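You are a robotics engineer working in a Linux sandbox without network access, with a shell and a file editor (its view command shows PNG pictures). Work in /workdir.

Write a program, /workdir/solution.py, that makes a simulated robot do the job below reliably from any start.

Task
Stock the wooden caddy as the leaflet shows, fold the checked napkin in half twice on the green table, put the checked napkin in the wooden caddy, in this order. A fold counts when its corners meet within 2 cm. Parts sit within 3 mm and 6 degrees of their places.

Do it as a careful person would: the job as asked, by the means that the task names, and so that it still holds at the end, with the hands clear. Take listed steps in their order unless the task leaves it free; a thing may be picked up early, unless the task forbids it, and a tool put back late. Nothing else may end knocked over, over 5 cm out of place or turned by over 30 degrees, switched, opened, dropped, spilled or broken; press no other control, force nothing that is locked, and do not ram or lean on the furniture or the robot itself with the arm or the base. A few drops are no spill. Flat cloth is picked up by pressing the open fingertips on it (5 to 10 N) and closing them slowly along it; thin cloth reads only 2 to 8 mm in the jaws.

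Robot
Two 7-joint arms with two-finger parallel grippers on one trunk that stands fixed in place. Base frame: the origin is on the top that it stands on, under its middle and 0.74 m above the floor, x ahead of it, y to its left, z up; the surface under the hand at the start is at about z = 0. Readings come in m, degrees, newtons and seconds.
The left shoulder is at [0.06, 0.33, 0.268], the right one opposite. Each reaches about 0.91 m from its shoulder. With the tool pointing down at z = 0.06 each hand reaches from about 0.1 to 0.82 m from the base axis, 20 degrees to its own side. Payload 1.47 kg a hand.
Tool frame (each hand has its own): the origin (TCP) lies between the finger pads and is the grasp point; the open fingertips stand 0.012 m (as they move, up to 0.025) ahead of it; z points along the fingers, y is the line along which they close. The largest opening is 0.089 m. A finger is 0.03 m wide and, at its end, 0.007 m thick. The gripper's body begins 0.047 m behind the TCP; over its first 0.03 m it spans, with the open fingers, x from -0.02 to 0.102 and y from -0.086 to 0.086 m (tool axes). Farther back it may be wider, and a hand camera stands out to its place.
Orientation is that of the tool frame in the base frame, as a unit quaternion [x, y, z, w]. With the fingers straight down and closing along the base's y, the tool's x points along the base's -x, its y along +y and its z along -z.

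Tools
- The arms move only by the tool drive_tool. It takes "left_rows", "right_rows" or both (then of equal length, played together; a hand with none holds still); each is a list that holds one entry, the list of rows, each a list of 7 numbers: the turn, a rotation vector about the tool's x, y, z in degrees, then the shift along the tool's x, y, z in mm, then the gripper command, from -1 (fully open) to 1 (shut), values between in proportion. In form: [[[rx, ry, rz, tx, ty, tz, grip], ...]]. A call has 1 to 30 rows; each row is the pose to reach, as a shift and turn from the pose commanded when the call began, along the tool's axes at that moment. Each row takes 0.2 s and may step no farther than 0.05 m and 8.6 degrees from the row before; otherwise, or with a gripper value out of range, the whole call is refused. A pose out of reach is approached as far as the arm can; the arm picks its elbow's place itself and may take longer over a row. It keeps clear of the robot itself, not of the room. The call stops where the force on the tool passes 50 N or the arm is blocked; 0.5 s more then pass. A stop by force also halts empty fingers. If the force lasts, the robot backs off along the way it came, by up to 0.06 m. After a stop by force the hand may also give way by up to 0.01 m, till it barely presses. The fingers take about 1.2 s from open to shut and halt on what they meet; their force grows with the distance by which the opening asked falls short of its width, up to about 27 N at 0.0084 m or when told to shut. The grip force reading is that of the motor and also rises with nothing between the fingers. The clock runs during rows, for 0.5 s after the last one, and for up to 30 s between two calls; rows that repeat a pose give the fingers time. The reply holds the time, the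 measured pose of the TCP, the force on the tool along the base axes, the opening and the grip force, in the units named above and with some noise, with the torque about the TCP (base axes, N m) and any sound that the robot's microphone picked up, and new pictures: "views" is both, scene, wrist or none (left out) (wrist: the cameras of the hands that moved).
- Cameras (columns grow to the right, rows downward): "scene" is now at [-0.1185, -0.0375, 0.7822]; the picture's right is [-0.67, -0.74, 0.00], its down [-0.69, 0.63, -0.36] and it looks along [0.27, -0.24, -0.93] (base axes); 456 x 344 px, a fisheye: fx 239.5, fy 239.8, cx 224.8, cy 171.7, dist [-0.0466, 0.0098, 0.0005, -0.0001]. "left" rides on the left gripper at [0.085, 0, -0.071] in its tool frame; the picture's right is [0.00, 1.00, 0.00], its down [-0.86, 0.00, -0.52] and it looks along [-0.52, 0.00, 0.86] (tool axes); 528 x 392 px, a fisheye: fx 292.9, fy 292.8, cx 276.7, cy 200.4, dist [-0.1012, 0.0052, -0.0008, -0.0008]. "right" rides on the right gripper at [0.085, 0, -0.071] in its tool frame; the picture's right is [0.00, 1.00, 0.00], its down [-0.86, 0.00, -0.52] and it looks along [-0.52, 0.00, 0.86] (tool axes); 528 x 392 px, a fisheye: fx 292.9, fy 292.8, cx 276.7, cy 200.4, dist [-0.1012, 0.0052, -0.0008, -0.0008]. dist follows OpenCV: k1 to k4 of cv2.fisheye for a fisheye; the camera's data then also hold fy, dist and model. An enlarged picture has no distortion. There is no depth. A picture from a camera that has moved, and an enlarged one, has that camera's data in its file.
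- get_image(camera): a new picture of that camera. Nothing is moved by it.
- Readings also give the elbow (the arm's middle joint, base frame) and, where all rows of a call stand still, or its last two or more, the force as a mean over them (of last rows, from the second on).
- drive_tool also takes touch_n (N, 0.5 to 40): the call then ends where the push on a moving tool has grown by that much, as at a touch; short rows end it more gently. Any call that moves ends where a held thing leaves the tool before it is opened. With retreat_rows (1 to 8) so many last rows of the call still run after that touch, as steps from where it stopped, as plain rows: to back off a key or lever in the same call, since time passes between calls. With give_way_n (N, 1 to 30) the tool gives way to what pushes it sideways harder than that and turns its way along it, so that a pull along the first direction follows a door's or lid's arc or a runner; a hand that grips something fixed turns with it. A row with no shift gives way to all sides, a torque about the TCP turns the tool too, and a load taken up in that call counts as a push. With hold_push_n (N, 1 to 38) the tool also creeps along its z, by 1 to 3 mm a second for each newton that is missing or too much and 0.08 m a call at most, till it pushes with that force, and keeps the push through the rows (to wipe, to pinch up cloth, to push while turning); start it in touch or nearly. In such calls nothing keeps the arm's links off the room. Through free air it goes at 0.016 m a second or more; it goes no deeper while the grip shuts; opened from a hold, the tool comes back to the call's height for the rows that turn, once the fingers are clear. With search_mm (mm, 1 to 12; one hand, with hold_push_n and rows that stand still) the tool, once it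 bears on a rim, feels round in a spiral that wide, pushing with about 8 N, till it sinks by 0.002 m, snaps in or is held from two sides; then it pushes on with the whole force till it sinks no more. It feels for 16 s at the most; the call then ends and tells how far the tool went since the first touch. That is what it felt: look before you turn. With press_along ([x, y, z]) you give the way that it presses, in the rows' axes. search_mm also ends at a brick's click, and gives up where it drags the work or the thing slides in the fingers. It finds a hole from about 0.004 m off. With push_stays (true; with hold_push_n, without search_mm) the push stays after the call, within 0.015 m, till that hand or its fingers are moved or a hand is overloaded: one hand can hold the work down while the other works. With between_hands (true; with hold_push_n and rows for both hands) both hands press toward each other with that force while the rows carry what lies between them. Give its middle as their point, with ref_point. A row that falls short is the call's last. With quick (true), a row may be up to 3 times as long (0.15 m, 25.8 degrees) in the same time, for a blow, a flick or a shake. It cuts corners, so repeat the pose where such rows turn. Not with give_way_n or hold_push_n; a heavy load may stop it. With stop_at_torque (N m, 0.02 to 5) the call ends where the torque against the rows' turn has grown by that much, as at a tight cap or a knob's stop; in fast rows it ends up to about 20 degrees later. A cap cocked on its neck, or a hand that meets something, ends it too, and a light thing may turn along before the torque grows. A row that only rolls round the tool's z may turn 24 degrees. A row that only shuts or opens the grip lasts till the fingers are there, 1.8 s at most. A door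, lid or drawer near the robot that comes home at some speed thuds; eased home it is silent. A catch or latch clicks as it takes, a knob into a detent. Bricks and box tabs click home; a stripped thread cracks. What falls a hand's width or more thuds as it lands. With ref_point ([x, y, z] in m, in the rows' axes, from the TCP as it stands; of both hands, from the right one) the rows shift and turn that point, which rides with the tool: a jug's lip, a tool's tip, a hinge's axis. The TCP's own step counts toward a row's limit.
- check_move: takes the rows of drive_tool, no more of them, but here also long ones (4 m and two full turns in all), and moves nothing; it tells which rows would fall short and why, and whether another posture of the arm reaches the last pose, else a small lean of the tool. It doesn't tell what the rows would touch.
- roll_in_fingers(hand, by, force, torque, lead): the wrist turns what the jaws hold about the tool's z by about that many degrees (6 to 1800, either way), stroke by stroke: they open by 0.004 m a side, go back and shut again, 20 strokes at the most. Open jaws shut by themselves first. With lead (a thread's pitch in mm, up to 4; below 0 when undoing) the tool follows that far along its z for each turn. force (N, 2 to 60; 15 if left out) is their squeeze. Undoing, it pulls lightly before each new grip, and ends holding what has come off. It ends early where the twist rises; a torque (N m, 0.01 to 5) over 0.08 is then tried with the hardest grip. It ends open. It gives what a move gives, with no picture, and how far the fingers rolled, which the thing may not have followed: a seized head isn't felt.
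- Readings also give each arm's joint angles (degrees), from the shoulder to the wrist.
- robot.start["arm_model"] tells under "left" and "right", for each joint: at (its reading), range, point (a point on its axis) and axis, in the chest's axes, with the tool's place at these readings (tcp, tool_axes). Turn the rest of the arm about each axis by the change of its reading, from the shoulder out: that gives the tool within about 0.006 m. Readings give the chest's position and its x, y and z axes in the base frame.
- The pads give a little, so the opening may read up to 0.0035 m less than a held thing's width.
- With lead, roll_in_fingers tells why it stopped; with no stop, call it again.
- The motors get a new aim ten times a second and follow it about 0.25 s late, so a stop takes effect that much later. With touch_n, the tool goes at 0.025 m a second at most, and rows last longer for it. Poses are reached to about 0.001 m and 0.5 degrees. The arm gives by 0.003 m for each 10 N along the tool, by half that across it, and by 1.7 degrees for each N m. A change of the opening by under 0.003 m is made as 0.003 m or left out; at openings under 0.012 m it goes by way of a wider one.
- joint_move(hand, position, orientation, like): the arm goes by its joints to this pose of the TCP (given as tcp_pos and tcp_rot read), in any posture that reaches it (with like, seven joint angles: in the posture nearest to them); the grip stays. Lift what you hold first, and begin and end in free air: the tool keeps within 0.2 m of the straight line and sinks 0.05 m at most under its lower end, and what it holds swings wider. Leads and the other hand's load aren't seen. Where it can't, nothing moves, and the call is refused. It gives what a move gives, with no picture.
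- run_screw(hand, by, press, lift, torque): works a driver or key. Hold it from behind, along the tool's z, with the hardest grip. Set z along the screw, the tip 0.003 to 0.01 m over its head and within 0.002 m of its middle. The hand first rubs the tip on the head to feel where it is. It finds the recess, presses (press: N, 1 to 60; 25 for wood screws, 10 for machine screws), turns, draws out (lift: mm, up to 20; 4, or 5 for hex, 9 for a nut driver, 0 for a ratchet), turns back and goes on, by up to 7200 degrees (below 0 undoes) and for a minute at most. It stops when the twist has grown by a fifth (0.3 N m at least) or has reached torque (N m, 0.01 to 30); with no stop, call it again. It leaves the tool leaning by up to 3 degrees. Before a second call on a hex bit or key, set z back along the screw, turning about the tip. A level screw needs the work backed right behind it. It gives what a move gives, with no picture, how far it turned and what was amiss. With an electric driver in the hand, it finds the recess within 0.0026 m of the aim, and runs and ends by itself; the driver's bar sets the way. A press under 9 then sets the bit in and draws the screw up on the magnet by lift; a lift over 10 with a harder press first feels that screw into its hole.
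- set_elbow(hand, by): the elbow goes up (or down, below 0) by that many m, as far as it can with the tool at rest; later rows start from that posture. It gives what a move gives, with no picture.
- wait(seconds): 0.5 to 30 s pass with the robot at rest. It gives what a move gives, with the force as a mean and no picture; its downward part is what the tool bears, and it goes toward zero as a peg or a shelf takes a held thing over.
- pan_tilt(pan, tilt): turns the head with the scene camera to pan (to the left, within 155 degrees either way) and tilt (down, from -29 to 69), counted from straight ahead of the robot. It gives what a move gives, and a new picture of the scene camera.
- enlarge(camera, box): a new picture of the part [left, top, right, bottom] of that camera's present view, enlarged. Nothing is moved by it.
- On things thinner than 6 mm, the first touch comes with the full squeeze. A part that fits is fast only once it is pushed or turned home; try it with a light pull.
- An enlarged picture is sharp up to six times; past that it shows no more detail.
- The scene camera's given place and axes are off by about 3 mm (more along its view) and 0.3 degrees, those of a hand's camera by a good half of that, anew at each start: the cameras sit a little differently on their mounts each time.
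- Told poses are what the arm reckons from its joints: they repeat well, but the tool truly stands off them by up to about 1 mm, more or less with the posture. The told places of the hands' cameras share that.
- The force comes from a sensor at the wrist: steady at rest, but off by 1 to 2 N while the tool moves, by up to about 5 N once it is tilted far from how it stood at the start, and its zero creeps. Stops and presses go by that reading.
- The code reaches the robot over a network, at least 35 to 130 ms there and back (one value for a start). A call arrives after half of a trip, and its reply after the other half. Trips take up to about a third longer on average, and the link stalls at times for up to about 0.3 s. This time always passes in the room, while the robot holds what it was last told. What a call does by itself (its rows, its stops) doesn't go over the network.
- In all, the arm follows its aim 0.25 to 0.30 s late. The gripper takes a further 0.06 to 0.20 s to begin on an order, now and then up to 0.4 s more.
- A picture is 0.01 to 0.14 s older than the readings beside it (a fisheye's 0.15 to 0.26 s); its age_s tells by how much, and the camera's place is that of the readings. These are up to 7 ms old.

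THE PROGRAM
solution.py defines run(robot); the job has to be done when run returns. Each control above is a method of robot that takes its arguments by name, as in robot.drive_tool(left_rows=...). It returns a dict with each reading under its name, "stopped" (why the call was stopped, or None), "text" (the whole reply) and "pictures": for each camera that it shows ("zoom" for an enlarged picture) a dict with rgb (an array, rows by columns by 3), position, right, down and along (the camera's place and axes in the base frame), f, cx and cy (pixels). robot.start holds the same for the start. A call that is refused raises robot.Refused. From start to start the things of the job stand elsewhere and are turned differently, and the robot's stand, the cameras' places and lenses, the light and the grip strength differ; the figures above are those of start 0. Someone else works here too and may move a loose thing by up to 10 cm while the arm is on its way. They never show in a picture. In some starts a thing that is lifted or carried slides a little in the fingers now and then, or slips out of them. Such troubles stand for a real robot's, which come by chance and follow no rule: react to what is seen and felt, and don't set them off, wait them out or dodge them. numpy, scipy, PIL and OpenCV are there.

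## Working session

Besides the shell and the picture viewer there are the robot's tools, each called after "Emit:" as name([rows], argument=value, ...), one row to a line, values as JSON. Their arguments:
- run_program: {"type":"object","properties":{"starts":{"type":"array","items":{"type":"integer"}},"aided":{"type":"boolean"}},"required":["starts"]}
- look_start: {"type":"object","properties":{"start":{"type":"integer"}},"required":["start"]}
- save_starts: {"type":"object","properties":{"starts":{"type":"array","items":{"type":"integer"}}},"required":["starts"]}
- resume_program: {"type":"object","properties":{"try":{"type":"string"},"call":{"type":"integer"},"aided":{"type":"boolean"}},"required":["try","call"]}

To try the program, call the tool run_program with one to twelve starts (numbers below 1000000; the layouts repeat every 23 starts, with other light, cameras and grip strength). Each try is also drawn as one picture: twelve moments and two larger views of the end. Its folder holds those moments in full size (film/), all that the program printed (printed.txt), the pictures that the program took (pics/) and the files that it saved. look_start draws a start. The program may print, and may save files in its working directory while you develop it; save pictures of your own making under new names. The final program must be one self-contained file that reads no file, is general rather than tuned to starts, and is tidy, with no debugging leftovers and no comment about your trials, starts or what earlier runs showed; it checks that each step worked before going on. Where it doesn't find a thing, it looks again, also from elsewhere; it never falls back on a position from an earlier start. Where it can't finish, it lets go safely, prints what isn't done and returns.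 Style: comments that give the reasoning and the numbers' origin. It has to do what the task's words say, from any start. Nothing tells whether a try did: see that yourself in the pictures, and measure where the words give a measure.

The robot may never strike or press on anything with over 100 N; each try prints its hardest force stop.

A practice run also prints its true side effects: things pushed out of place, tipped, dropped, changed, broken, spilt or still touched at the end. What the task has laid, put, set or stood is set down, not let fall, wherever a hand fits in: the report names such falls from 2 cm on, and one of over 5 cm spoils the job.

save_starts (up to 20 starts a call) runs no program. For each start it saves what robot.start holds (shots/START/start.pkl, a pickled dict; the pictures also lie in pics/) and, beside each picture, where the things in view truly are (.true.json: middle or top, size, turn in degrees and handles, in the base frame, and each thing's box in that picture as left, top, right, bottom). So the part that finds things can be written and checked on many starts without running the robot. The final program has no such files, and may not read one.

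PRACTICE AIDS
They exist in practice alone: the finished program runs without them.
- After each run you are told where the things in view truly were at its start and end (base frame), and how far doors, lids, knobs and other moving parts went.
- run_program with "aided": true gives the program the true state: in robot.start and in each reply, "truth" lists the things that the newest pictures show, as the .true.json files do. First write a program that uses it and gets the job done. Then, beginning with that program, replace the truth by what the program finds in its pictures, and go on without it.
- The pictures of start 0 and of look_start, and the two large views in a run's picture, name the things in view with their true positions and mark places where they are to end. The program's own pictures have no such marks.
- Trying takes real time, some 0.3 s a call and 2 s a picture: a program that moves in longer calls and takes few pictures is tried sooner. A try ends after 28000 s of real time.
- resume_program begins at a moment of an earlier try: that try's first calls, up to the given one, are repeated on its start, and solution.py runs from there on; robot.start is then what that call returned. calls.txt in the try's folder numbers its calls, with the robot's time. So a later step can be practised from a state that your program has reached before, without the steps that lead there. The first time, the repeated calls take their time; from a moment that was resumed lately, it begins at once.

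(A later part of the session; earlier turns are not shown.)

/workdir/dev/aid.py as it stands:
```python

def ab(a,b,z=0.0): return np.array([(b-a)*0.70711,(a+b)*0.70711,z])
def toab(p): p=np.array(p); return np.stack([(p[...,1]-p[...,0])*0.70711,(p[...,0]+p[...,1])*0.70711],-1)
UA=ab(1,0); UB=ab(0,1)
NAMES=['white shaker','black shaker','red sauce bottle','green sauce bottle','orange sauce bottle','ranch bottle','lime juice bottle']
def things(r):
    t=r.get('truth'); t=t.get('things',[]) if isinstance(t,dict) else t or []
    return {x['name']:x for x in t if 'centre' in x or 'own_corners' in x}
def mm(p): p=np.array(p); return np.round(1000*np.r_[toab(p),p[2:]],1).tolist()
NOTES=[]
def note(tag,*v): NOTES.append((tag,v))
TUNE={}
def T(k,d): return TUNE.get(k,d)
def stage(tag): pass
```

```bash
cd /workdir && ls && wc -l src/*.py dev/*.py && cp -r src tmp/src_099 && cat mk.sh && cat src/10_base.py
```

```text
dev
mk.sh
mkp.sh
pics
runs
shots
solution.py
src
start0
tmp
   168 src/10_base.py
   108 src/20_view.py
   112 src/30_caddy.py
   135 src/40_bottles.py
   212 src/50_stock.py
   146 src/60_cloth.py
    91 src/70_hands.py
   450 src/80_fold.py
    23 src/90_run.py
    14 dev/aid.py
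    33 dev/e1.py
    50 dev/e10.py
    30 dev/e11.py
    37 dev/e12.py
    24 dev/e13.py
    13 dev/e14.py
    32 dev/e15.py
    21 dev/e16.py
    50 dev/e17.py
    15 dev/e18.py
    46 dev/e19.py
    42 dev/e2.py
     8 dev/e20.py
    21 dev/e21.py
    15 dev/e22.py
    20 dev/e23.py
    23 dev/e3.py
     8 dev/e4.py
    11 dev/e5.py
    35 dev/e6.py
     6 dev/e7.py
    46 dev/e8.py
    27 dev/e9.py
     5 dev/full.py
   488 dev/lib0.py
    57 dev/log.py
     7 dev/res.py
    34 dev/x.py
  2663 total
#!/bin/bash
cd /workdir; cat src/*.py dev/aid.py dev/log.py dev/$1.py > solution.py; python3 -c "import solution"
from contextlib import suppress
from itertools import chain

import cv2
import numpy as np
from scipy.optimize import least_squares
from scipy.spatial.transform import Rotation as Rot

# ---------------------------------------------------------------------------
# The robot (figures from its data sheet unless said otherwise)
# ---------------------------------------------------------------------------
HANDS = ("left", "right")
SIDE = {"left": 1, "right": -1}
SHOULDER = {"left": np.array([0.06, 0.33, 0.0]), "right": np.array([0.06, -0.33, 0.0])}
MAST = np.zeros(3)     # it carries the head
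UP = np.array([0.0, 0.0, 1.0])
FULL_OPEN = 0.089
TIP = 0.025            # nearly shut fingertips stand this far ahead of the TCP
ROW_TURN = 7.5         # degrees a row, under the limit of 8.6


class Trouble(Exception):
    """A step can't be finished; the text says what is wrong."""


def unit(v):
    v = np.asarray(v, float)
    return v / np.linalg.norm(v, axis=-1, keepdims=True)


def at(p, z=0.0):
    """The point p, set to the height z."""
    return np.array([p[0], p[1], z], float)


def way(degrees):
    """Level unit vector with that heading."""
    return np.array([np.cos(np.radians(degrees)), np.sin(np.radians(degrees)), 0.0])


def heading(v):
    return np.degrees(np.arctan2(v[1], v[0]))


def wrap(degrees):
    return (degrees + 180) % 360 - 180


def left_of(v):
    return np.cross(UP, v)


def apart(p, q):
    """Level distance."""
    return float(np.hypot(p[0] - q[0], p[1] - q[1]))


def down(facing):
    """Fingers straight down; the hand's camera stands behind them and looks along `facing`."""
    return Rot.from_euler("z", heading(facing), degrees=True) * Rot.from_euler("y", 180, degrees=True)


def lean(rot, toward, degrees):
    """That orientation with the hand's body leaning toward a level direction."""
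    return Rot.from_rotvec(left_of(unit(toward)) * np.radians(degrees)) * rot


def by_tip(point, rot):
    """Pose of the TCP that puts the fingertips at that point."""
    return np.asarray(point, float) - rot.apply([0, 0, TIP]), rot


class Rig:
    """Moves the arms through poses given in the base frame and keeps the newest readings."""

    def __init__(self, robot):
        self.robot = robot
        self.read = dict(robot.start)
        self.opening = {hand: FULL_OPEN for hand in HANDS}     # as last commanded

    def call(self, tool, **arguments):
        try:
            reply = getattr(self.robot, tool)(**arguments)
        except self.robot.Refused as refusal:
            raise Trouble(f"the robot refuses a {tool}: {refusal}")
        self.read.update(reply)
        return reply

    def pos(self, hand):
        return np.array(self.read[hand + "_tcp_pos"])

    def rot(self, hand):
        return Rot.from_quat(self.read[hand + "_tcp_rot"])

    def tip(self, hand):
        return self.pos(hand) + self.rot(hand).apply([0, 0, TIP])

    def facing(self, hand):
        return unit(at(self.rot(hand).apply([-1, 0, 0])))

    def width(self, hand):
        return self.read[hand + "_gripper_width"]

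    def force(self, hand):
        return np.array(self.read[hand + "_force"])

    def torque(self, hand):
        return np.array(self.read[hand + "_wrist_torque"])

    def play(self, paths, **options):
        """Runs rows of (position, orientation, opening) per hand; returns why it stopped, or None.

        Rows count from the commanded pose. Taking the measured pose for it makes
        each call take out the following error that the one before left."""
        count = max(map(len, paths.values()))
        base = {hand: (self.pos(hand), self.rot(hand)) for hand in paths}
        for first in range(0, count, 30):
            rows = {}
            for hand, path in paths.items():
                part = (path + path[-1:] * (count - len(path)))[first:first + 30]
                origin, back = base[hand][0], base[hand][1].inv()
                rows[hand + "_rows"] = [[np.r_[(back * rot).as_rotvec(degrees=True), 1000 * back.apply(pos - origin),
                                               1 - 2 * opening / FULL_OPEN].tolist() for pos, rot, opening in part]]
                base[hand], self.opening[hand] = part[-1][:2], part[-1][2]
            stopped = self.call("drive_tool", views="none", **rows, **options)["stopped"]
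            if stopped:
                return stopped
        return None

    def move(self, routes, step=0.04, opening=None, rest=0, **options):
        """Takes the hands in step along straight lines through their lists of (position, orientation)."""
        paths = {hand: [] for hand in routes}
        now = {hand: (self.pos(hand), self.rot(hand)) for hand in routes}
        for goals in zip(*routes.values()):
            legs = {hand: (pos - now[hand][0], (now[hand][1].inv() * rot).as_rotvec())
                    for hand, (pos, rot) in zip(routes, goals)}
            count = max(int(max(np.linalg.norm(shift) / step, np.degrees(np.linalg.norm(turn)) / ROW_TURN)) + 1
                        for shift, turn in legs.values())
            for hand, (shift, turn) in legs.items():
                paths[hand] += [(now[hand][0] + shift * part, now[hand][1] * Rot.from_rotvec(turn * part),
                                 self.opening[hand] if opening is None else opening)
                                for part in np.arange(1, count + 1) / count]
            now = dict(zip(routes, goals))
        return self.play({hand: path + path[-1:] * rest for hand, path in paths.items()}, **options)

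    def go(self, hand, pos, rot=None, **options):
        return self.move({hand: [(pos, self.rot(hand) if rot is None else rot)]}, **options)

    def shift(self, hands, by, **options):
        return self.move({hand: [(self.pos(hand) + by, self.rot(hand))] for hand in hands}, **options)

    def stay(self, hand, rows=1, opening=None, **options):
        opening = self.opening[hand] if opening is None else opening
        return self.play({hand: [(self.pos(hand), self.rot(hand), opening)] * rows}, **options)

    @staticmethod
    def wrist_angle(hand, pos, facing):
        """The last joint's angle with the tool down and the elbow straight above the arm's line."""
        return wrap(SIDE[hand] * (heading(facing) - heading(pos - SHOULDER[hand]) - 180))

    def swing(self, hand, pos, facing, aside=0):
        """A move by the joints into the elbow-up posture, which unwinds the wrist if need be.

        Straight moves let the elbow drift, at last into a joint's end. `aside` turns it outward, in degrees."""
        like = [aside - SIDE[hand] * heading(pos - SHOULDER[hand]), 10, -aside, 110, 0, 60,
                self.wrist_angle(hand, pos, facing)]
        return self.call("joint_move", hand=hand, position=pos.tolist(), like=[float(a) for a in like],
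                         orientation=down(facing).as_quat().tolist())["stopped"]
```

```bash
cd /workdir && cat src/70_hands.py src/90_run.py
```

```text
class ClothHands:
    """The ways in which the hands take hold of cloth, carry it and let it go."""

    BITE = 0.04            # cloth gathered in a pinch; much less springs out from between the pads
    PLEAT_LOSS = 0.008     # of the bite, what doesn't come to lie beyond the fingertips when it is let out
    NARROW = 0.013         # the fingers make smaller openings only by way of wider ones
    ONE_LAYER = 0.0028     # a pleat of one layer reads 1.6 to 2.5 mm in the jaws, an empty grip 0

    def __init__(self, place):
        self.place, self.rig = place, place.rig
        self.grips = {}                                     # hand: (fingertips from the carried point, orientation)

    def tips(self, routes, **options):
        """Takes the fingertips through lists of (point, orientation)."""
        stopped = self.rig.move({hand: [by_tip(*pose) for pose in route] for hand, route in routes.items()}, **options)
        if stopped or any(np.linalg.norm(self.rig.tip(hand) - route[-1][0]) > 0.015 for hand, route in routes.items()):
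            raise Trouble(stopped or "a hand doesn't reach its place")

    def look_at(self, hand, spot, facing, height=0.07):
        """A view from nearly straight above the spot, with the fingers out of the way."""
        self.tips({hand: [(at(spot, height) + 0.01 * facing, down(facing))]}, rest=2, opening=0.08)
        return self.place.look(hand)

    def holds(self, hand):
        return 0.0009 < self.rig.width(hand) < 0.02

    def pinch(self, hems, bite=BITE, layers=1, push=8):
        """Gathers all the layers at {hand: (point of a hem, facing, way out there)} and lifts them off the table.

        The outer finger starts on the bare table and sweeps the cloth against the inner one, which
        stands higher by the cloth's thickness. If either bears no load, a layer slips under it;
        so the hand leans till the push acts midway between them. Hands close in the given order."""
        rig, wide = self.rig, bite + 0.006
        rise = dict.fromkeys(hems, 0.0009 + 0.0004 * layers)

        def rot(hand, opening):
            _, facing, out = hems[hand]
            return lean(down(facing), out, min(12, np.degrees(rise[hand] / (opening + 0.009))))

        self.tips({hand: [(at(point + (wide / 2 - bite) * out, z), rot(hand, wide)) for z in (0.06, 0.025, 0.009)]
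                   for hand, (point, _, out) in hems.items()}, opening=wide, rest=2)
        free = {hand: (rig.force(hand), rig.torque(hand)) for hand in hems}
        log = {hand: [] for hand in hems}  # DEV
        for count in (8, 4, 4, 4, 4, 4):
            rig.play({hand: [(*by_tip(rig.tip(hand), rot(hand, wide)), wide)] * count for hand in hems}, hold_push_n=push)
            even = True
            for hand, (_, _, out) in hems.items():
                force, torque = rig.force(hand) - free[hand][0], rig.torque(hand) - free[hand][1]
                outward = -(torque @ left_of(out) + TIP * force @ out) / max(force[2], 4)
                log[hand] += [outward, 0]  # DEV
                if abs(outward) > 0.2 * wide:
                    rise[hand] -= 0.03 * outward            # 1 mm of rise shifts the push by about 30 mm
                    even = False
            if even:
                break
        paths, waiting = {}, 0
        for hand, (_, _, out) in hems.items():
            tip, give = rig.tip(hand), rig.rot(hand) * rot(hand, wide).inv()
            rows = [(*by_tip(tip - (wide - opening) / 2 * out, give * rot(hand, opening)), opening)
                    for opening in np.linspace(wide, self.NARROW, int(wide / 0.0045))]
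            paths[hand] = rows[:1] * waiting + rows[1:] + [(*rows[-1][:2], 0)] * 2
            waiting = len(paths[hand]) + 1
        rig.play(paths, hold_push_n=push)
        self.tips({hand: [(at(rig.tip(hand), 0.01), down(facing))] for hand, (_, facing, _) in hems.items()})
        for hand in hems: note('pinch', hand, rig.width(hand), log[hand], rise[hand])  # DEV

    def rub(self, hand, spot, facing, by):
        """Drags the cloth by that much under the fingertips, which press with 3 N."""
        rig = self.rig
        self.tips({hand: [(at(spot, z), down(facing)) for z in (0.05, 0.02, 0.008)]}, opening=self.NARROW)
        rig.stay(hand, 7, hold_push_n=3)
        rig.shift([hand], by, step=0.008, hold_push_n=3)
        rig.shift([hand], 0.05 * UP)

    def carry(self, route, turn=Rot.identity(), step=0.025, **options):
        """Takes the grips, as one body, through a list of points; a list of turns goes with it row by row."""
        turns = [turn] * len(route) if isinstance(turn, Rot) else turn
        self.tips({hand: [(point + each.apply(offset), each * rot) for point, each in zip(route, turns)]
                   for hand, (offset, rot) in self.grips.items()}, step=step, **options)
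        if not all(map(self.holds, self.grips)):
            raise Trouble("the napkin has slipped out of the fingers")

    def let_out(self, hands, lead, bite=BITE):
        """Opens with the inner fingers standing still, which lets the pleats out the way they came."""
        rig, wide = self.rig, bite + 0.01
        rig.play({hand: [(rig.pos(hand) + opening / 2 * lead, rig.rot(hand), opening)
                         for opening in [*np.linspace(self.NARROW, wide, 5), wide, wide]] for hand in hands})
        self.grips = {hand: grip for hand, grip in self.grips.items() if hand not in hands}
        self.rig.shift(hands, 0.06 * UP)


def run(robot):
    place, worker = Workplace(robot), None
    todo = [f"stocking the {kind.name}" for kind in LEAFLET] + ["folding the napkin", "putting the napkin in the caddy"]
    try:
        place.unfold_arms()
        place.find_caddy()
        worker = Stocker(place)
        worker.calibrate()
        for number, kind in enumerate(LEAFLET):
            worker.stock(kind, number)
            todo.pop(0)
        worker = Folder(place)
        packet = worker.fold()
        todo.pop(0)
        worker.stow(packet)
        print("Done: the caddy is stocked, and the napkin lies in it, folded twice.")
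    except Trouble as trouble:
        print(f"I have to stop: {trouble}. Not done: {', '.join(todo)}.")
        if worker:
            with suppress(Trouble):
                worker.put_down()
```

```bash
cd /workdir && sed -n 1,235p src/80_fold.py
```

```text
class Folder(ClothHands):
    """Spreads the napkin, folds it twice and lays it in the caddy's tray.

    It works in a lane beside the caddy that runs `out` to the table's edge; `side` is to the left of that."""

    LET_OUT = ClothHands.BITE - ClothHands.PLEAT_LOSS
    DROP = NAPKIN - LET_OUT                 # how far the napkin hangs from the fingertips
    HANDS_APART = 0.128                     # back to back, their bodies touch at about 0.118 m
    INSET = 0.025                           # of a pinch from the corner; from nearer, the corner curls when let go

    def __init__(self, place):
        super().__init__(place)
        self.near, self.far = HANDS[::-1] if place.caddy.middle[1] < 0 else HANDS       # to the caddy
        edge, self.out = self.find_edge()
        self.side = left_of(self.out)
        self.lead = SIDE[self.near] * self.side                                         # toward the caddy
        # The lane's middle at the edge. Hanging cloth billows, so it keeps 27 mm from the caddy's wall.
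        self.brink = (edge @ self.out) * self.out + (
            place.caddy.tray @ self.lead - TRAY_SIZE[0] / 2 - WALL - 0.027 - NAPKIN / 2) * self.lead
        self.way_back = None                                # the points through which to lay what hangs back down

    def find_napkin(self):
        """The napkin's outline, and the head's view that shows it."""
        self.place.park()
        for pose in self.place.HEAD_POSES:
            view = self.place.look_with_head(*pose)
            outline = napkin_outline(view, Grid([0.35, 0, 0.005], (0.55, 0.8), 0.003))
            if outline is not None:
                return outline, view
        raise Trouble("I can't find the napkin")

    def find_edge(self):
        """A point on the table's edge beyond the napkin, and the way out there."""
        outline, whole = self.find_napkin()
        for view in chain([whole], (self.place.look_with_head(*pose) for pose in self.place.HEAD_POSES)):
            edge = table_edge(view, outline.mean(0))
            if edge:
                return edge
        raise Trouble("I can't see the table's edge")

    def survey(self, around, z=0.004):
        """The rectangle round the folded napkin, from the near hand right above it."""
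        for _ in range(4):
            view = self.look_at(self.near, around, -self.out, 0.17)
            outline = napkin_outline(view, Grid(at(around, z), 0.3, 0.001))
            if outline is None:
                around = self.find_napkin()[0].mean(0)
                continue
            patch = Patch(outline, self.lead)
            if apart(patch.middle, around) < 0.025:         # else the picture may cut it off
                note('patch', patch)  # DEV
                return patch
            around = patch.middle
        raise Trouble("I can't see the whole napkin from above")

    def find_corners(self):
        """The flat corners that the head sees, the plainest first."""
        outline, whole = self.find_napkin()
        pixels = whole.pixels(outline)
        box = np.clip([pixels.min(0) - 20, pixels.max(0) + 20], 0, whole.tone.shape[1::-1]).astype(int)
        view = View(self.rig.call("enlarge", camera="scene", box=box.ravel().tolist())["pictures"]["zoom"])
        return search_corners(view, at(outline.min(0) + outline.max(0), 0.004) / 2, 0.7 * np.ptp(outline, axis=0).max(),
                              range(0, 360, 6), 2, 0.002)

    @staticmethod
    def hems(hand, corner):
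        """Directions from a corner that the hand is to take: along the hem to be held, and along the side."""
        return (corner.first, corner.second)[::SIDE[hand]]

    def facing(self, hand, corner):
        """Along the held hem, from the right hand to the left."""
        return -SIDE[hand] * self.hems(hand, corner)[0]

    def choose_pair(self, corners):
        """Two corners {hand: corner} at the ends of one hem, which the stripes tell, with room for both hands."""
        def suits(hand, corner):
            return abs(self.rig.wrist_angle(hand, corner.point, self.facing(hand, corner))) < 165

        pairs = [(left.misfit + right.misfit, left, right) for left in corners for right in corners
                 if left.stripes == (right.stripes[1], 1 - right.stripes[0]) and left.point[1] - right.point[1] > 0.18
                 and suits("left", left) and suits("right", right)]
        return dict(zip(HANDS, min(pairs, key=lambda pair: pair[0])[1:])) if pairs else None

    def approach(self, hand, corner):
        """Comes from in front with the elbow turned outward: folded up tight, it would stick out behind."""
        ahead = unit(at(corner.point - SHOULDER[hand] + [0.2, 0, 0]))
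        with suppress(Trouble):                             # close to the other hand, only straight moves are allowed
            self.rig.swing(hand, at(corner.point + 0.1 * ahead, 0.17), self.facing(hand, corner), 30 * (hand == self.near))

    def inspect(self, hand, corner):
        """The corner as measured from close by, and whether its pattern shows it flat as far in as the fingers go."""
        view = self.look_at(hand, corner.inside(CHECK), self.facing(hand, corner))
        corner = measure_corner(view, corner.point, corner.first, 0.02, 2, stripes=[corner.stripes])
        wider = measure_corner(view, corner.point, corner.first, 0.003, 4, 4, stripes=[corner.stripes])
        note('corner', hand, corner.point, corner.misfit, wider.point, wider.misfit)  # DEV
        if corner.misfit > 0.8:
            raise Trouble("the napkin's corner isn't where I saw it")
        return (wider, True) if wider.misfit < 0.5 else (corner, False)

    def smooth(self, hand, corner, spot, by):
        """Drags the cloth at a spot near the corner, unless the hand would have no room where the corner goes."""
        keep_off = [(SHOULDER[hand], 0.19), (MAST, 0.12)] + [(self.place.caddy.hole(n), 0.11) for n in range(HOLES)]
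        if any(apart(corner.point + by, point) < room for point, room in keep_off):
            return False
        self.rub(hand, spot, self.facing(hand, corner), by)
        corner.point = corner.point + by
        return True

    def draw_out(self, hand, corner):
        """Draws the corner away from the rest, a bite's length at a time, till no pleat crosses it."""
        for drags_left in (2, 1, 0):
            corner, flat = self.inspect(hand, corner)
            if flat or not drags_left or not self.smooth(hand, corner, corner.inside(CHECK),
                                                         -self.BITE * self.hems(hand, corner)[1]):
                return corner, flat

    def snagged(self, hand, corner):
        """Whether the cloth stands up behind the inner finger; it should slope down from the pinch and hide the table.

        Only the right hand's camera stands outside the side hem, where that shows."""
        along, inward = self.hems(hand, corner)
        behind = lattice([self.rig.tip(hand) - self.INSET * along + 0.022 * inward], span(along, 0.003, 3), span(inward, 0.012, 25))
        note('snag', '%.2f' % cloth_share(self.place.look(hand), behind)) if hand == "right" else 0  # DEV
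        return hand == "right" and cloth_share(self.place.look(hand), behind) < 0.4

    def take_corner(self, hand, corner, spread):
        """Drawing out raises a ridge toward the corner, which can snag on the fingers; spreading the side smooths it."""
        for tries_left in (2, 1, 0):
            if spread:
                along, inward = self.hems(hand, corner)
                self.smooth(hand, corner, corner.point + 0.012 * along + 0.065 * inward, -0.012 * along)
            corner, _ = self.inspect(hand, corner)
            along, inward = self.hems(hand, corner)
            self.pinch({hand: (corner.point + self.INSET * along, self.facing(hand, corner), -inward)})
            self.rig.shift([hand], 0.012 * UP, rest=1)
            doubled = self.rig.width(hand) > self.ONE_LAYER
            spread = self.holds(hand) and tries_left and self.snagged(hand, corner)
            if self.holds(hand) and not doubled and not spread:
                return
            self.let_out([hand], -inward)
            if doubled:
                corner, spread = self.draw_out(hand, corner)
        raise Trouble("I can't pinch a single corner of the napkin")

    def stretch(self):
        """Draws the held hem taut, to about 1 N; returns its length between the hands."""
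        rig = self.rig

        def pull():
            return (rig.force("right") - rig.force("left")) @ self.side / 2

        slack = pull()
        while pull() - slack < 0.75 and apart(rig.pos("left"), rig.pos("right")) < NAPKIN + 0.01:
            rig.move({hand: [(rig.pos(hand) + 0.004 * SIDE[hand] * self.side, rig.rot(hand))] for hand in HANDS})
        width = apart(rig.pos("left"), rig.pos("right")) - 0.002 * (pull() - slack)   # the arms give 2 mm a newton
        self.grips = {hand: (SIDE[hand] * width / 2 * self.side, down(self.side)) for hand in HANDS}
        note('width', width)  # DEV
        return width

    def hang_up(self, width):
        """Lifts the held corners and brings them over the lane, that far apart."""
        rig, routes = self.rig, {}
        self.grips = {hand: (SIDE[hand] * width / 2 * self.side, down(self.side)) for hand in HANDS}
        # Heaped near the edge and with its hem drawn out, it can be taken up again.
        self.way_back = self.lane([(-0.06, self.DROP + 0.03), (-0.06, self.DROP - 0.08), (0, 0.15), (-0.06, 0.08),
                                   (-0.11, 0.035), (-0.17, 0.03)])
        for hand in HANDS:
            tip, turn = rig.tip(hand), heading(rig.facing(hand))
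            goal = self.brink - 0.075 * self.out + self.grips[hand][0]
            routes[hand] = [(at(tip + part * (goal - tip), z),
                             down(way(turn + min(1, 1.6 * part) * wrap(heading(self.side) - turn))))
                            for part, z in ((0.15, 0.12), (0.35, 0.25), (1, 0.36))]
        self.tips(routes, step=0.03)

    def lane(self, way_points):
        """Points over the lane's middle, from (distance beyond the table's edge, height)."""
        return [at(self.brink + far * self.out, z) for far, z in way_points]

    def take_hem(self):
        """Ends with the napkin hanging from a taut hem."""
        corners = self.choose_pair(self.find_corners())
        if not corners:
            raise Trouble("I can't see two corners of one hem")
        flat = {}
        for hand in (self.near, self.far):
            self.approach(hand, corners[hand])
            corners[hand], flat[hand] = self.draw_out(hand, corners[hand])
        for hand in (self.far, self.near):
            self.take_corner(hand, corners[hand], spread=flat[hand])
        self.red_hem = corners["left"].stripes[0]
        self.red_side = {"left": corners["left"].stripes[1], "right": corners["right"].stripes[0]}
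        self.hang_up(0.24)
        if abs(self.stretch() - (NAPKIN - 2 * self.INSET + 0.006)) > 0.015:      # stretched by 6 mm
            raise Trouble("the hands don't hold the two ends of one hem")

    def lay_half(self):
        """Lays the hanging napkin's lower half on the table; returns its corners, seen to lie flat."""
        drop = self.DROP
        # Hung beyond the table's edge and drawn in over it, the cloth is brushed free of folds.
        comb = [(0.025, drop + 0.045), (0.025, drop - 0.065), (-0.045, drop - 0.08), (-0.175, 0.145), (-0.285, 0.10)]
        for brushing in (comb, []):
            self.carry(self.lane(brushing + [(-0.27, 0.25), (-0.28, drop + 0.03)]), rest=5)
            # Set down at a shallow angle, its hem trails rather than tucks under. It is drawn on till
            # the spine lies just inside the edge; then the hands come back to look.
            self.carry(self.lane([(-0.26, drop + 0.005), (-0.15, drop - 0.035), (-0.04, 0.17), (0.065, 0.10),
                                  (-0.02, 0.125)]), rest=2)
            free, flat = {}, True
            for hand in HANDS:
                due = self.brink - 0.19 * self.out + SIDE[hand] * NAPKIN / 2 * self.side
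                free[hand] = corner_between(self.place.look(hand), due, [(-SIDE[hand] * self.side, 1 - self.red_hem),
                                                                         (self.out, self.red_side[hand])], 0.03)
                note('free', hand, free[hand].point, free[hand].misfit, free[hand].stripes, mm(free[hand].point - due))  # DEV
                flat &= free[hand].misfit < 0.65 and abs((free[hand].point - due) @ self.out) < 0.014
            stage('laid')  # DEV
            if TUNE.get('force', 0): flat = False; TUNE['force'] -= 1  # DEV
            if flat:
                return {hand: at(corner.point) for hand, corner in free.items()}
            self.carry(self.lane([(-0.08, 0.22), (-0.12, drop + 0.045)]))
        raise Trouble("the napkin doesn't hang flat from the fingers")

    def bring_over(self, point, ahead, turn):
        """Ends a fold. Let go from 3 cm, the pleat opens in the air; from lower it jams, standing on its edge."""
        self.carry([at(point - short * ahead, z) for short, z in ((0.07, 0.09), (0.025, 0.045), (0, 0.03))], turn, 0.02, rest=1)
        self.let_out(HANDS, ahead)

    def fold_once(self):
        """Brings the held hem over onto the free one; returns the middle of the strip."""
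        self.take_hem()
        free = self.lay_half()
        hem = free["left"] - free["right"]
        turn = Rot.from_euler("z", heading(hem) - heading(self.side), degrees=True)
        middle, out = free["right"] + hem / 2, turn.apply(self.out)
        self.bring_over(middle + (self.LET_OUT - 0.002) * out + T('recess', 0.006) * self.lead, -out, turn)
```

```bash
cd /workdir && sed -n 236,450p src/80_fold.py
```

```text
        stage('fold1')  # DEV
        return middle + NAPKIN / 4 * out

    def end_corners(self, guesses, inward, back, reach):
        """The outline's corners at an end of the strip, which points `back`."""
        corners = {}
        for hand, guess in guesses.items():
            corner = corner_between(self.place.look(hand), guess, [(inward[hand], None), (-back, None)], reach, 2)
            note('end', hand, corner.point, corner.misfit, mm(corner.point - guess))  # DEV
            corners[hand] = at(corner.point)
        return corners

    def take_end(self, ends, inward, back):
        """Both hands pinch both layers at the strip's end; returns where its corners were."""
        rig, near, far = self.rig, self.near, self.far
        # Two whole pleats read 3.9 mm or more. With less, the lower layer may be held by its very hem.
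        for least in (0.0037, 0.0037, self.ONE_LAYER, self.ONE_LAYER):
            self.tips({hand: [(at(ends[hand] - 0.02 * back + 0.01 * inward[hand], 0.07), down(inward[hand]))]
                       for hand in HANDS}, rest=2, opening=0.08)
            ends = self.end_corners(ends, inward, back, 0.02)
            spare = apart(ends[near], ends[far]) - self.HANDS_APART
            if not 0.02 < spare < 0.06:
                break
            # The spine is clamped first. Else the lower layer slides sideways round it instead of rising.
            insets = {far: min(CHECK, spare - CHECK), near: CHECK}
            self.pinch({hand: (ends[hand] + inset * inward[hand], inward[hand], back) for hand, inset in insets.items()},
                       layers=2)
            rig.shift(HANDS, 0.02 * UP, rest=1)
            # A layer that has stayed on the table sticks out beyond the outer finger.
            beyond = at(ends[near] - 0.012 * back + 0.015 * inward[near], 0.002) + level_shifts(0.004, 5)
            left_over = cloth_share(self.place.look(near), beyond)
            note('over', '%.2f' % left_over); stage('pinched2')  # DEV
            if left_over < 0.15 and least < rig.width(near) < 0.008 and self.holds(far):
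                return ends
            self.let_out(HANDS, back)
            stage('again')  # DEV
        raise Trouble("I can't pinch both layers at the end of the strip")

    def lay_end(self, ends, inward, back):
        """Hangs the strip up and trails its lower half onto the table, the other way up.

        Returns the corners of that end, and by how much its lower layer sticks out at the open side."""
        rig, near, drop, out = self.rig, self.near, self.DROP, inward[self.near]
        middle = at(rig.tip("left") + rig.tip("right")) / 2
        self.grips = {hand: (at(rig.tip(hand) - middle), down(inward[hand])) for hand in HANDS}
        due = {hand: ends[hand] - 0.118 * back for hand in HANDS}       # that far the way below drags it

        def along(way_points):
            return [at(middle - ahead * back, z) for ahead, z in way_points]

        self.way_back = along([(0.38, drop + 0.05), (0.35, drop), (0.25, drop - 0.04), (0.15, 0.16), (0.06, 0.07), (0.02, 0.03)])
        self.carry(along([(0.015, 0.05), (0.04, 0.2)]))
        # The layers settle a little better each time that they hang.
        for allowed in (0.005, 0.007, 0.009, 0.011, 0.012):
            self.carry(along([(0, drop + 0.03)]), rest=5)
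            stage('hung')  # DEV
            self.carry(along([(0.02, drop + 0.005), (0.14, drop - 0.035), (0.25, 0.17), (0.345, 0.10), (0.26, 0.125)]), rest=2)
            free = self.end_corners(due, inward, back, 0.035)
            view = self.place.look(near)
            # Only its pattern shows the top layer's corner, which lies somewhere inside the outline's.
            top = corner_between(view, free[near] + 0.01 * (out - back),
                                 [(-back, 1 - self.red_hem), (out, self.red_side[near])], 0.014, 4, 8, rim=0)
            free[near] = at(top.point)
            beside = lattice([top.point], np.linspace(-0.04, -0.02, 5)[:, None] * back, np.linspace(-0.04, 0, 81)[:, None] * out)
            stray = 0.04 * cloth_share(view, beside)
            note('top', near, top.point, top.misfit, at(due[near] - top.point)); note('stray', '%.1f' % (stray * 1000)); stage('laid2')  # DEV
            if stray < allowed and top.misfit < 0.65 and max(apart(free[hand], due[hand]) for hand in HANDS) < 0.03:
                return free, stray
            self.carry(along([(0.2, 0.2), (0.1, drop + 0.03)]))
        raise Trouble("the strip doesn't lie flat")

    def survey_strip(self, around):
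        """Clears the hands from the first fold and measures it."""
        rig, near, far = self.rig, self.near, self.far
        raised = {hand: (at(rig.tip(hand), max(0.14, rig.tip(hand)[2])), rig.rot(hand)) for hand in HANDS}
        self.tips({far: [raised[far], (at(around + 0.26 * self.out - 0.06 * self.lead, 0.17), down(-self.lead))],
                   near: [raised[near], (at(around, 0.17), down(-self.out))]})
        rig.swing(far, at(around + 0.24 * self.out - 0.1 * self.lead, 0.2), -self.out)
        return self.survey(around)

    def fold_again(self, strip):
        """Like the first fold, from the strip's far end; returns the middle of the packet."""
        rig, near, far = self.rig, self.near, self.far
        back = -strip.along
        out = left_of(back) * np.sign(left_of(back) @ self.out)
        inward = {near: out, far: -out}                     # back to back, the hands' bodies have room
        ends = {hand: strip.middle + NAPKIN / 2 * back - strip.size[1] / 2 * inward[hand] for hand in HANDS}
        rig.swing(near, at(ends[near] - 0.08 * back + 0.02 * out, 0.2), out, 30)
        ends = self.take_end(ends, inward, back)
        free, stray = self.lay_end(ends, inward, back)
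        turn = Rot.from_euler("z", heading(free[far] - free[near]) - heading(ends[far] - ends[near]), degrees=True)
        ahead, out = turn.apply(back), turn.apply(out)
        # The held corners stand 10 mm beside the fingertips' middle, and go midway between the two below.
        self.bring_over(free[near] + (0.01 - stray / 2) * out - 0.039 * ahead - turn.apply(self.grips[near][0]), ahead, turn)
        stage('fold2')  # DEV
        self.tips({far: [(at(rig.tip(far) + 0.15 * out, 0.17), down(-out))]})
        around = (free[near] + free[far]) / 2 - NAPKIN / 4 * ahead
        rig.go(near, at(rig.pos(near), 0.22))
        rig.swing(near, at(around, 0.2), -self.out)
        return around

    def put_down(self):
        """Trails what hangs from the hands back onto the lane, the way up that it was, and lets go."""
        rig = self.rig
        if len(self.grips) == 2:
            with suppress(Trouble):
                self.carry([at((rig.tip("left") + rig.tip("right")) / 2, self.DROP + 0.045)] + self.way_back)
            self.let_out(HANDS, unit(at(self.way_back[-1] - self.way_back[0])))
        self.grips = {}
        rig.play({hand: [(rig.pos(hand), rig.rot(hand), 0.05)] * 4 for hand in HANDS})
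        self.place.park()

    def open_out(self, around):
        """Undoes the first fold. Fingers that both stand on the strip gather its top layer alone."""
        rig, out = self.rig, self.out
        rig.swing(self.near, at(around, 0.22), -out)
        strip = self.survey(around)
        for hand in (self.near, self.far):
            along = -SIDE[hand] * self.side
            corner = strip.outline[np.argmin(strip.outline @ (0.5 * along + out))]
            rig.swing(hand, at(corner + 0.1 * out, 0.19), self.side, 30 * (hand == self.near))
            for depth in T('depths', (0.03, 0.02, 0.04)):
                view = self.look_at(hand, corner + CHECK * (along + out), self.side)
                corner = corner_between(view, corner, [(along, None), (out, None)], 0.02, 2).point
                self.pinch({hand: (corner + 0.03 * along + depth * out, self.side, -out)})
                stage('opening')  # DEV
                if self.holds(hand) and rig.width(hand) < self.ONE_LAYER:
                    break
                rig.shift([hand], 0.02 * UP)
                self.let_out([hand], -out)
            else:
                raise Trouble("I can't open the napkin out again")
        self.hang_up(0.24)
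        self.stretch()
        self.put_down()
        stage('opened')  # DEV

    def fold(self):
        """Folds twice, going back a step where one goes wrong; returns the middle of the packet."""
        middle, askew = None, False
        for attempts_left in reversed(range(T('attempts', 5))):
            try:
                if askew:
                    self.open_out(middle)
                    middle, askew = None, False
                if middle is None:
                    middle = self.fold_once()
                strip = self.survey_strip(middle)
                # Layers that miss each other by 2 cm make the outline that much longer, or half as much wider.
                # The spine's loop stands up at the ends, which adds 1 cm to the length in the picture.
                askew = np.any(np.abs(strip.size - [NAPKIN + 0.01, NAPKIN / 2]) > [0.02, 0.01]) or strip.filled < 0.87
                if askew:
                    raise Trouble("the corners of the first fold don't meet")
                return self.fold_again(strip)
            except Trouble as trouble:
                note('AFRESH', trouble)  # DEV
                if not attempts_left:
                    raise
                self.put_down()

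    def look_at_tray(self):
        """A view of the caddy from above, which also tells where it stands now."""
        place = self.place
        for aside in (0, 0.08, -0.08):
            view = self.look_at(self.near, place.caddy.tray + aside * place.caddy.along, -self.out, 0.2)
            caddy = find_tray(view, place.caddy)
            if caddy:
                note('tray', mm(caddy.tray - place.caddy.tray), '%.1f' % (heading(caddy.along) - heading(place.caddy.along)))  # DEV
                place.caddy = caddy
                return view
        raise Trouble("I can't see the caddy's tray")

    def take_packet(self, around, bite):
        """Pinches its crease, which encloses all its layers; returns the way out there."""
        hand = self.near
        # Toward the closed side, the spine keeps the sheets from sliding on each other.
        for aside in T('asides', (0.03, 0.045, 0.015, 0.055)):
            packet = self.survey(around, 0.006)
            if packet.size.max() > NAPKIN / 2 + 0.035:
                raise Trouble("the napkin has come unfolded")
            around, lead = packet.middle, packet.along
            facing = left_of(lead) * -np.sign(left_of(lead) @ self.out)
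            spot = around - aside * facing
            self.pinch({hand: (spot + packet.reach(spot, lead) * lead, facing, lead)}, bite, 4)
            self.place.look(hand); stage('pinched')  # DEV
            if self.rig.width(hand) > 0.004:                # less is the outer sheet alone
                self.grips = {hand: (-aside * facing, down(facing))}
                return lead
            self.rig.shift([hand], 0.02 * UP)
            self.let_out([hand], lead, bite)
            stage('again2')  # DEV
        raise Trouble("I can't pinch all the layers of the folded napkin")

    def stow(self, around):
        """Trails the packet over the caddy's wall into the tray."""
        place, hand, bite = self.place, self.near, 0.06
        self.look_at_tray()
        lead = self.take_packet(around, bite)
        self.rig.shift([hand], 0.01 * lead + 0.04 * UP, step=0.025)
        # The pleat, let out, brings the packet's middle onto the tray's.
        into = place.caddy.along * np.sign(place.caddy.along @ lead)
        end = place.caddy.tray + (NAPKIN / 4 - bite + self.PLEAT_LOSS) * into
        turn = Rot.from_euler("z", heading(into) - heading(lead), degrees=True)
        self.carry([at(end - short * into, z) for short, z in ((0.235, 0.075), (0.145, 0.075), (0.06, 0.05), (0, 0.02))],
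                   turn, 0.02, rest=2)
        self.let_out([hand], into, bite)
        stage('tray')  # DEV
        view, caddy = self.look_at_tray(), place.caddy
        outline = napkin_outline(view, Grid(at(caddy.tray, 0.012), 0.25, 0.001))
        note('room', mm(outline.mean(0) - caddy.tray), np.round(1000 * (np.array(TRAY_SIZE) / 2 - np.abs((outline - caddy.tray) @ np.array([caddy.along, caddy.front]).T).max(0))), Patch(outline, into).size.round(3))  # DEV
        if outline is None or np.any(np.abs((outline - caddy.tray) @ np.array([caddy.along, caddy.front]).T)
                                     > np.array(TRAY_SIZE) / 2 + WALL):
            raise Trouble("the napkin doesn't lie within the tray")
        if Patch(outline, into).size.max() > NAPKIN / 2 + 0.035:
            raise Trouble("the napkin has come unfolded")
```

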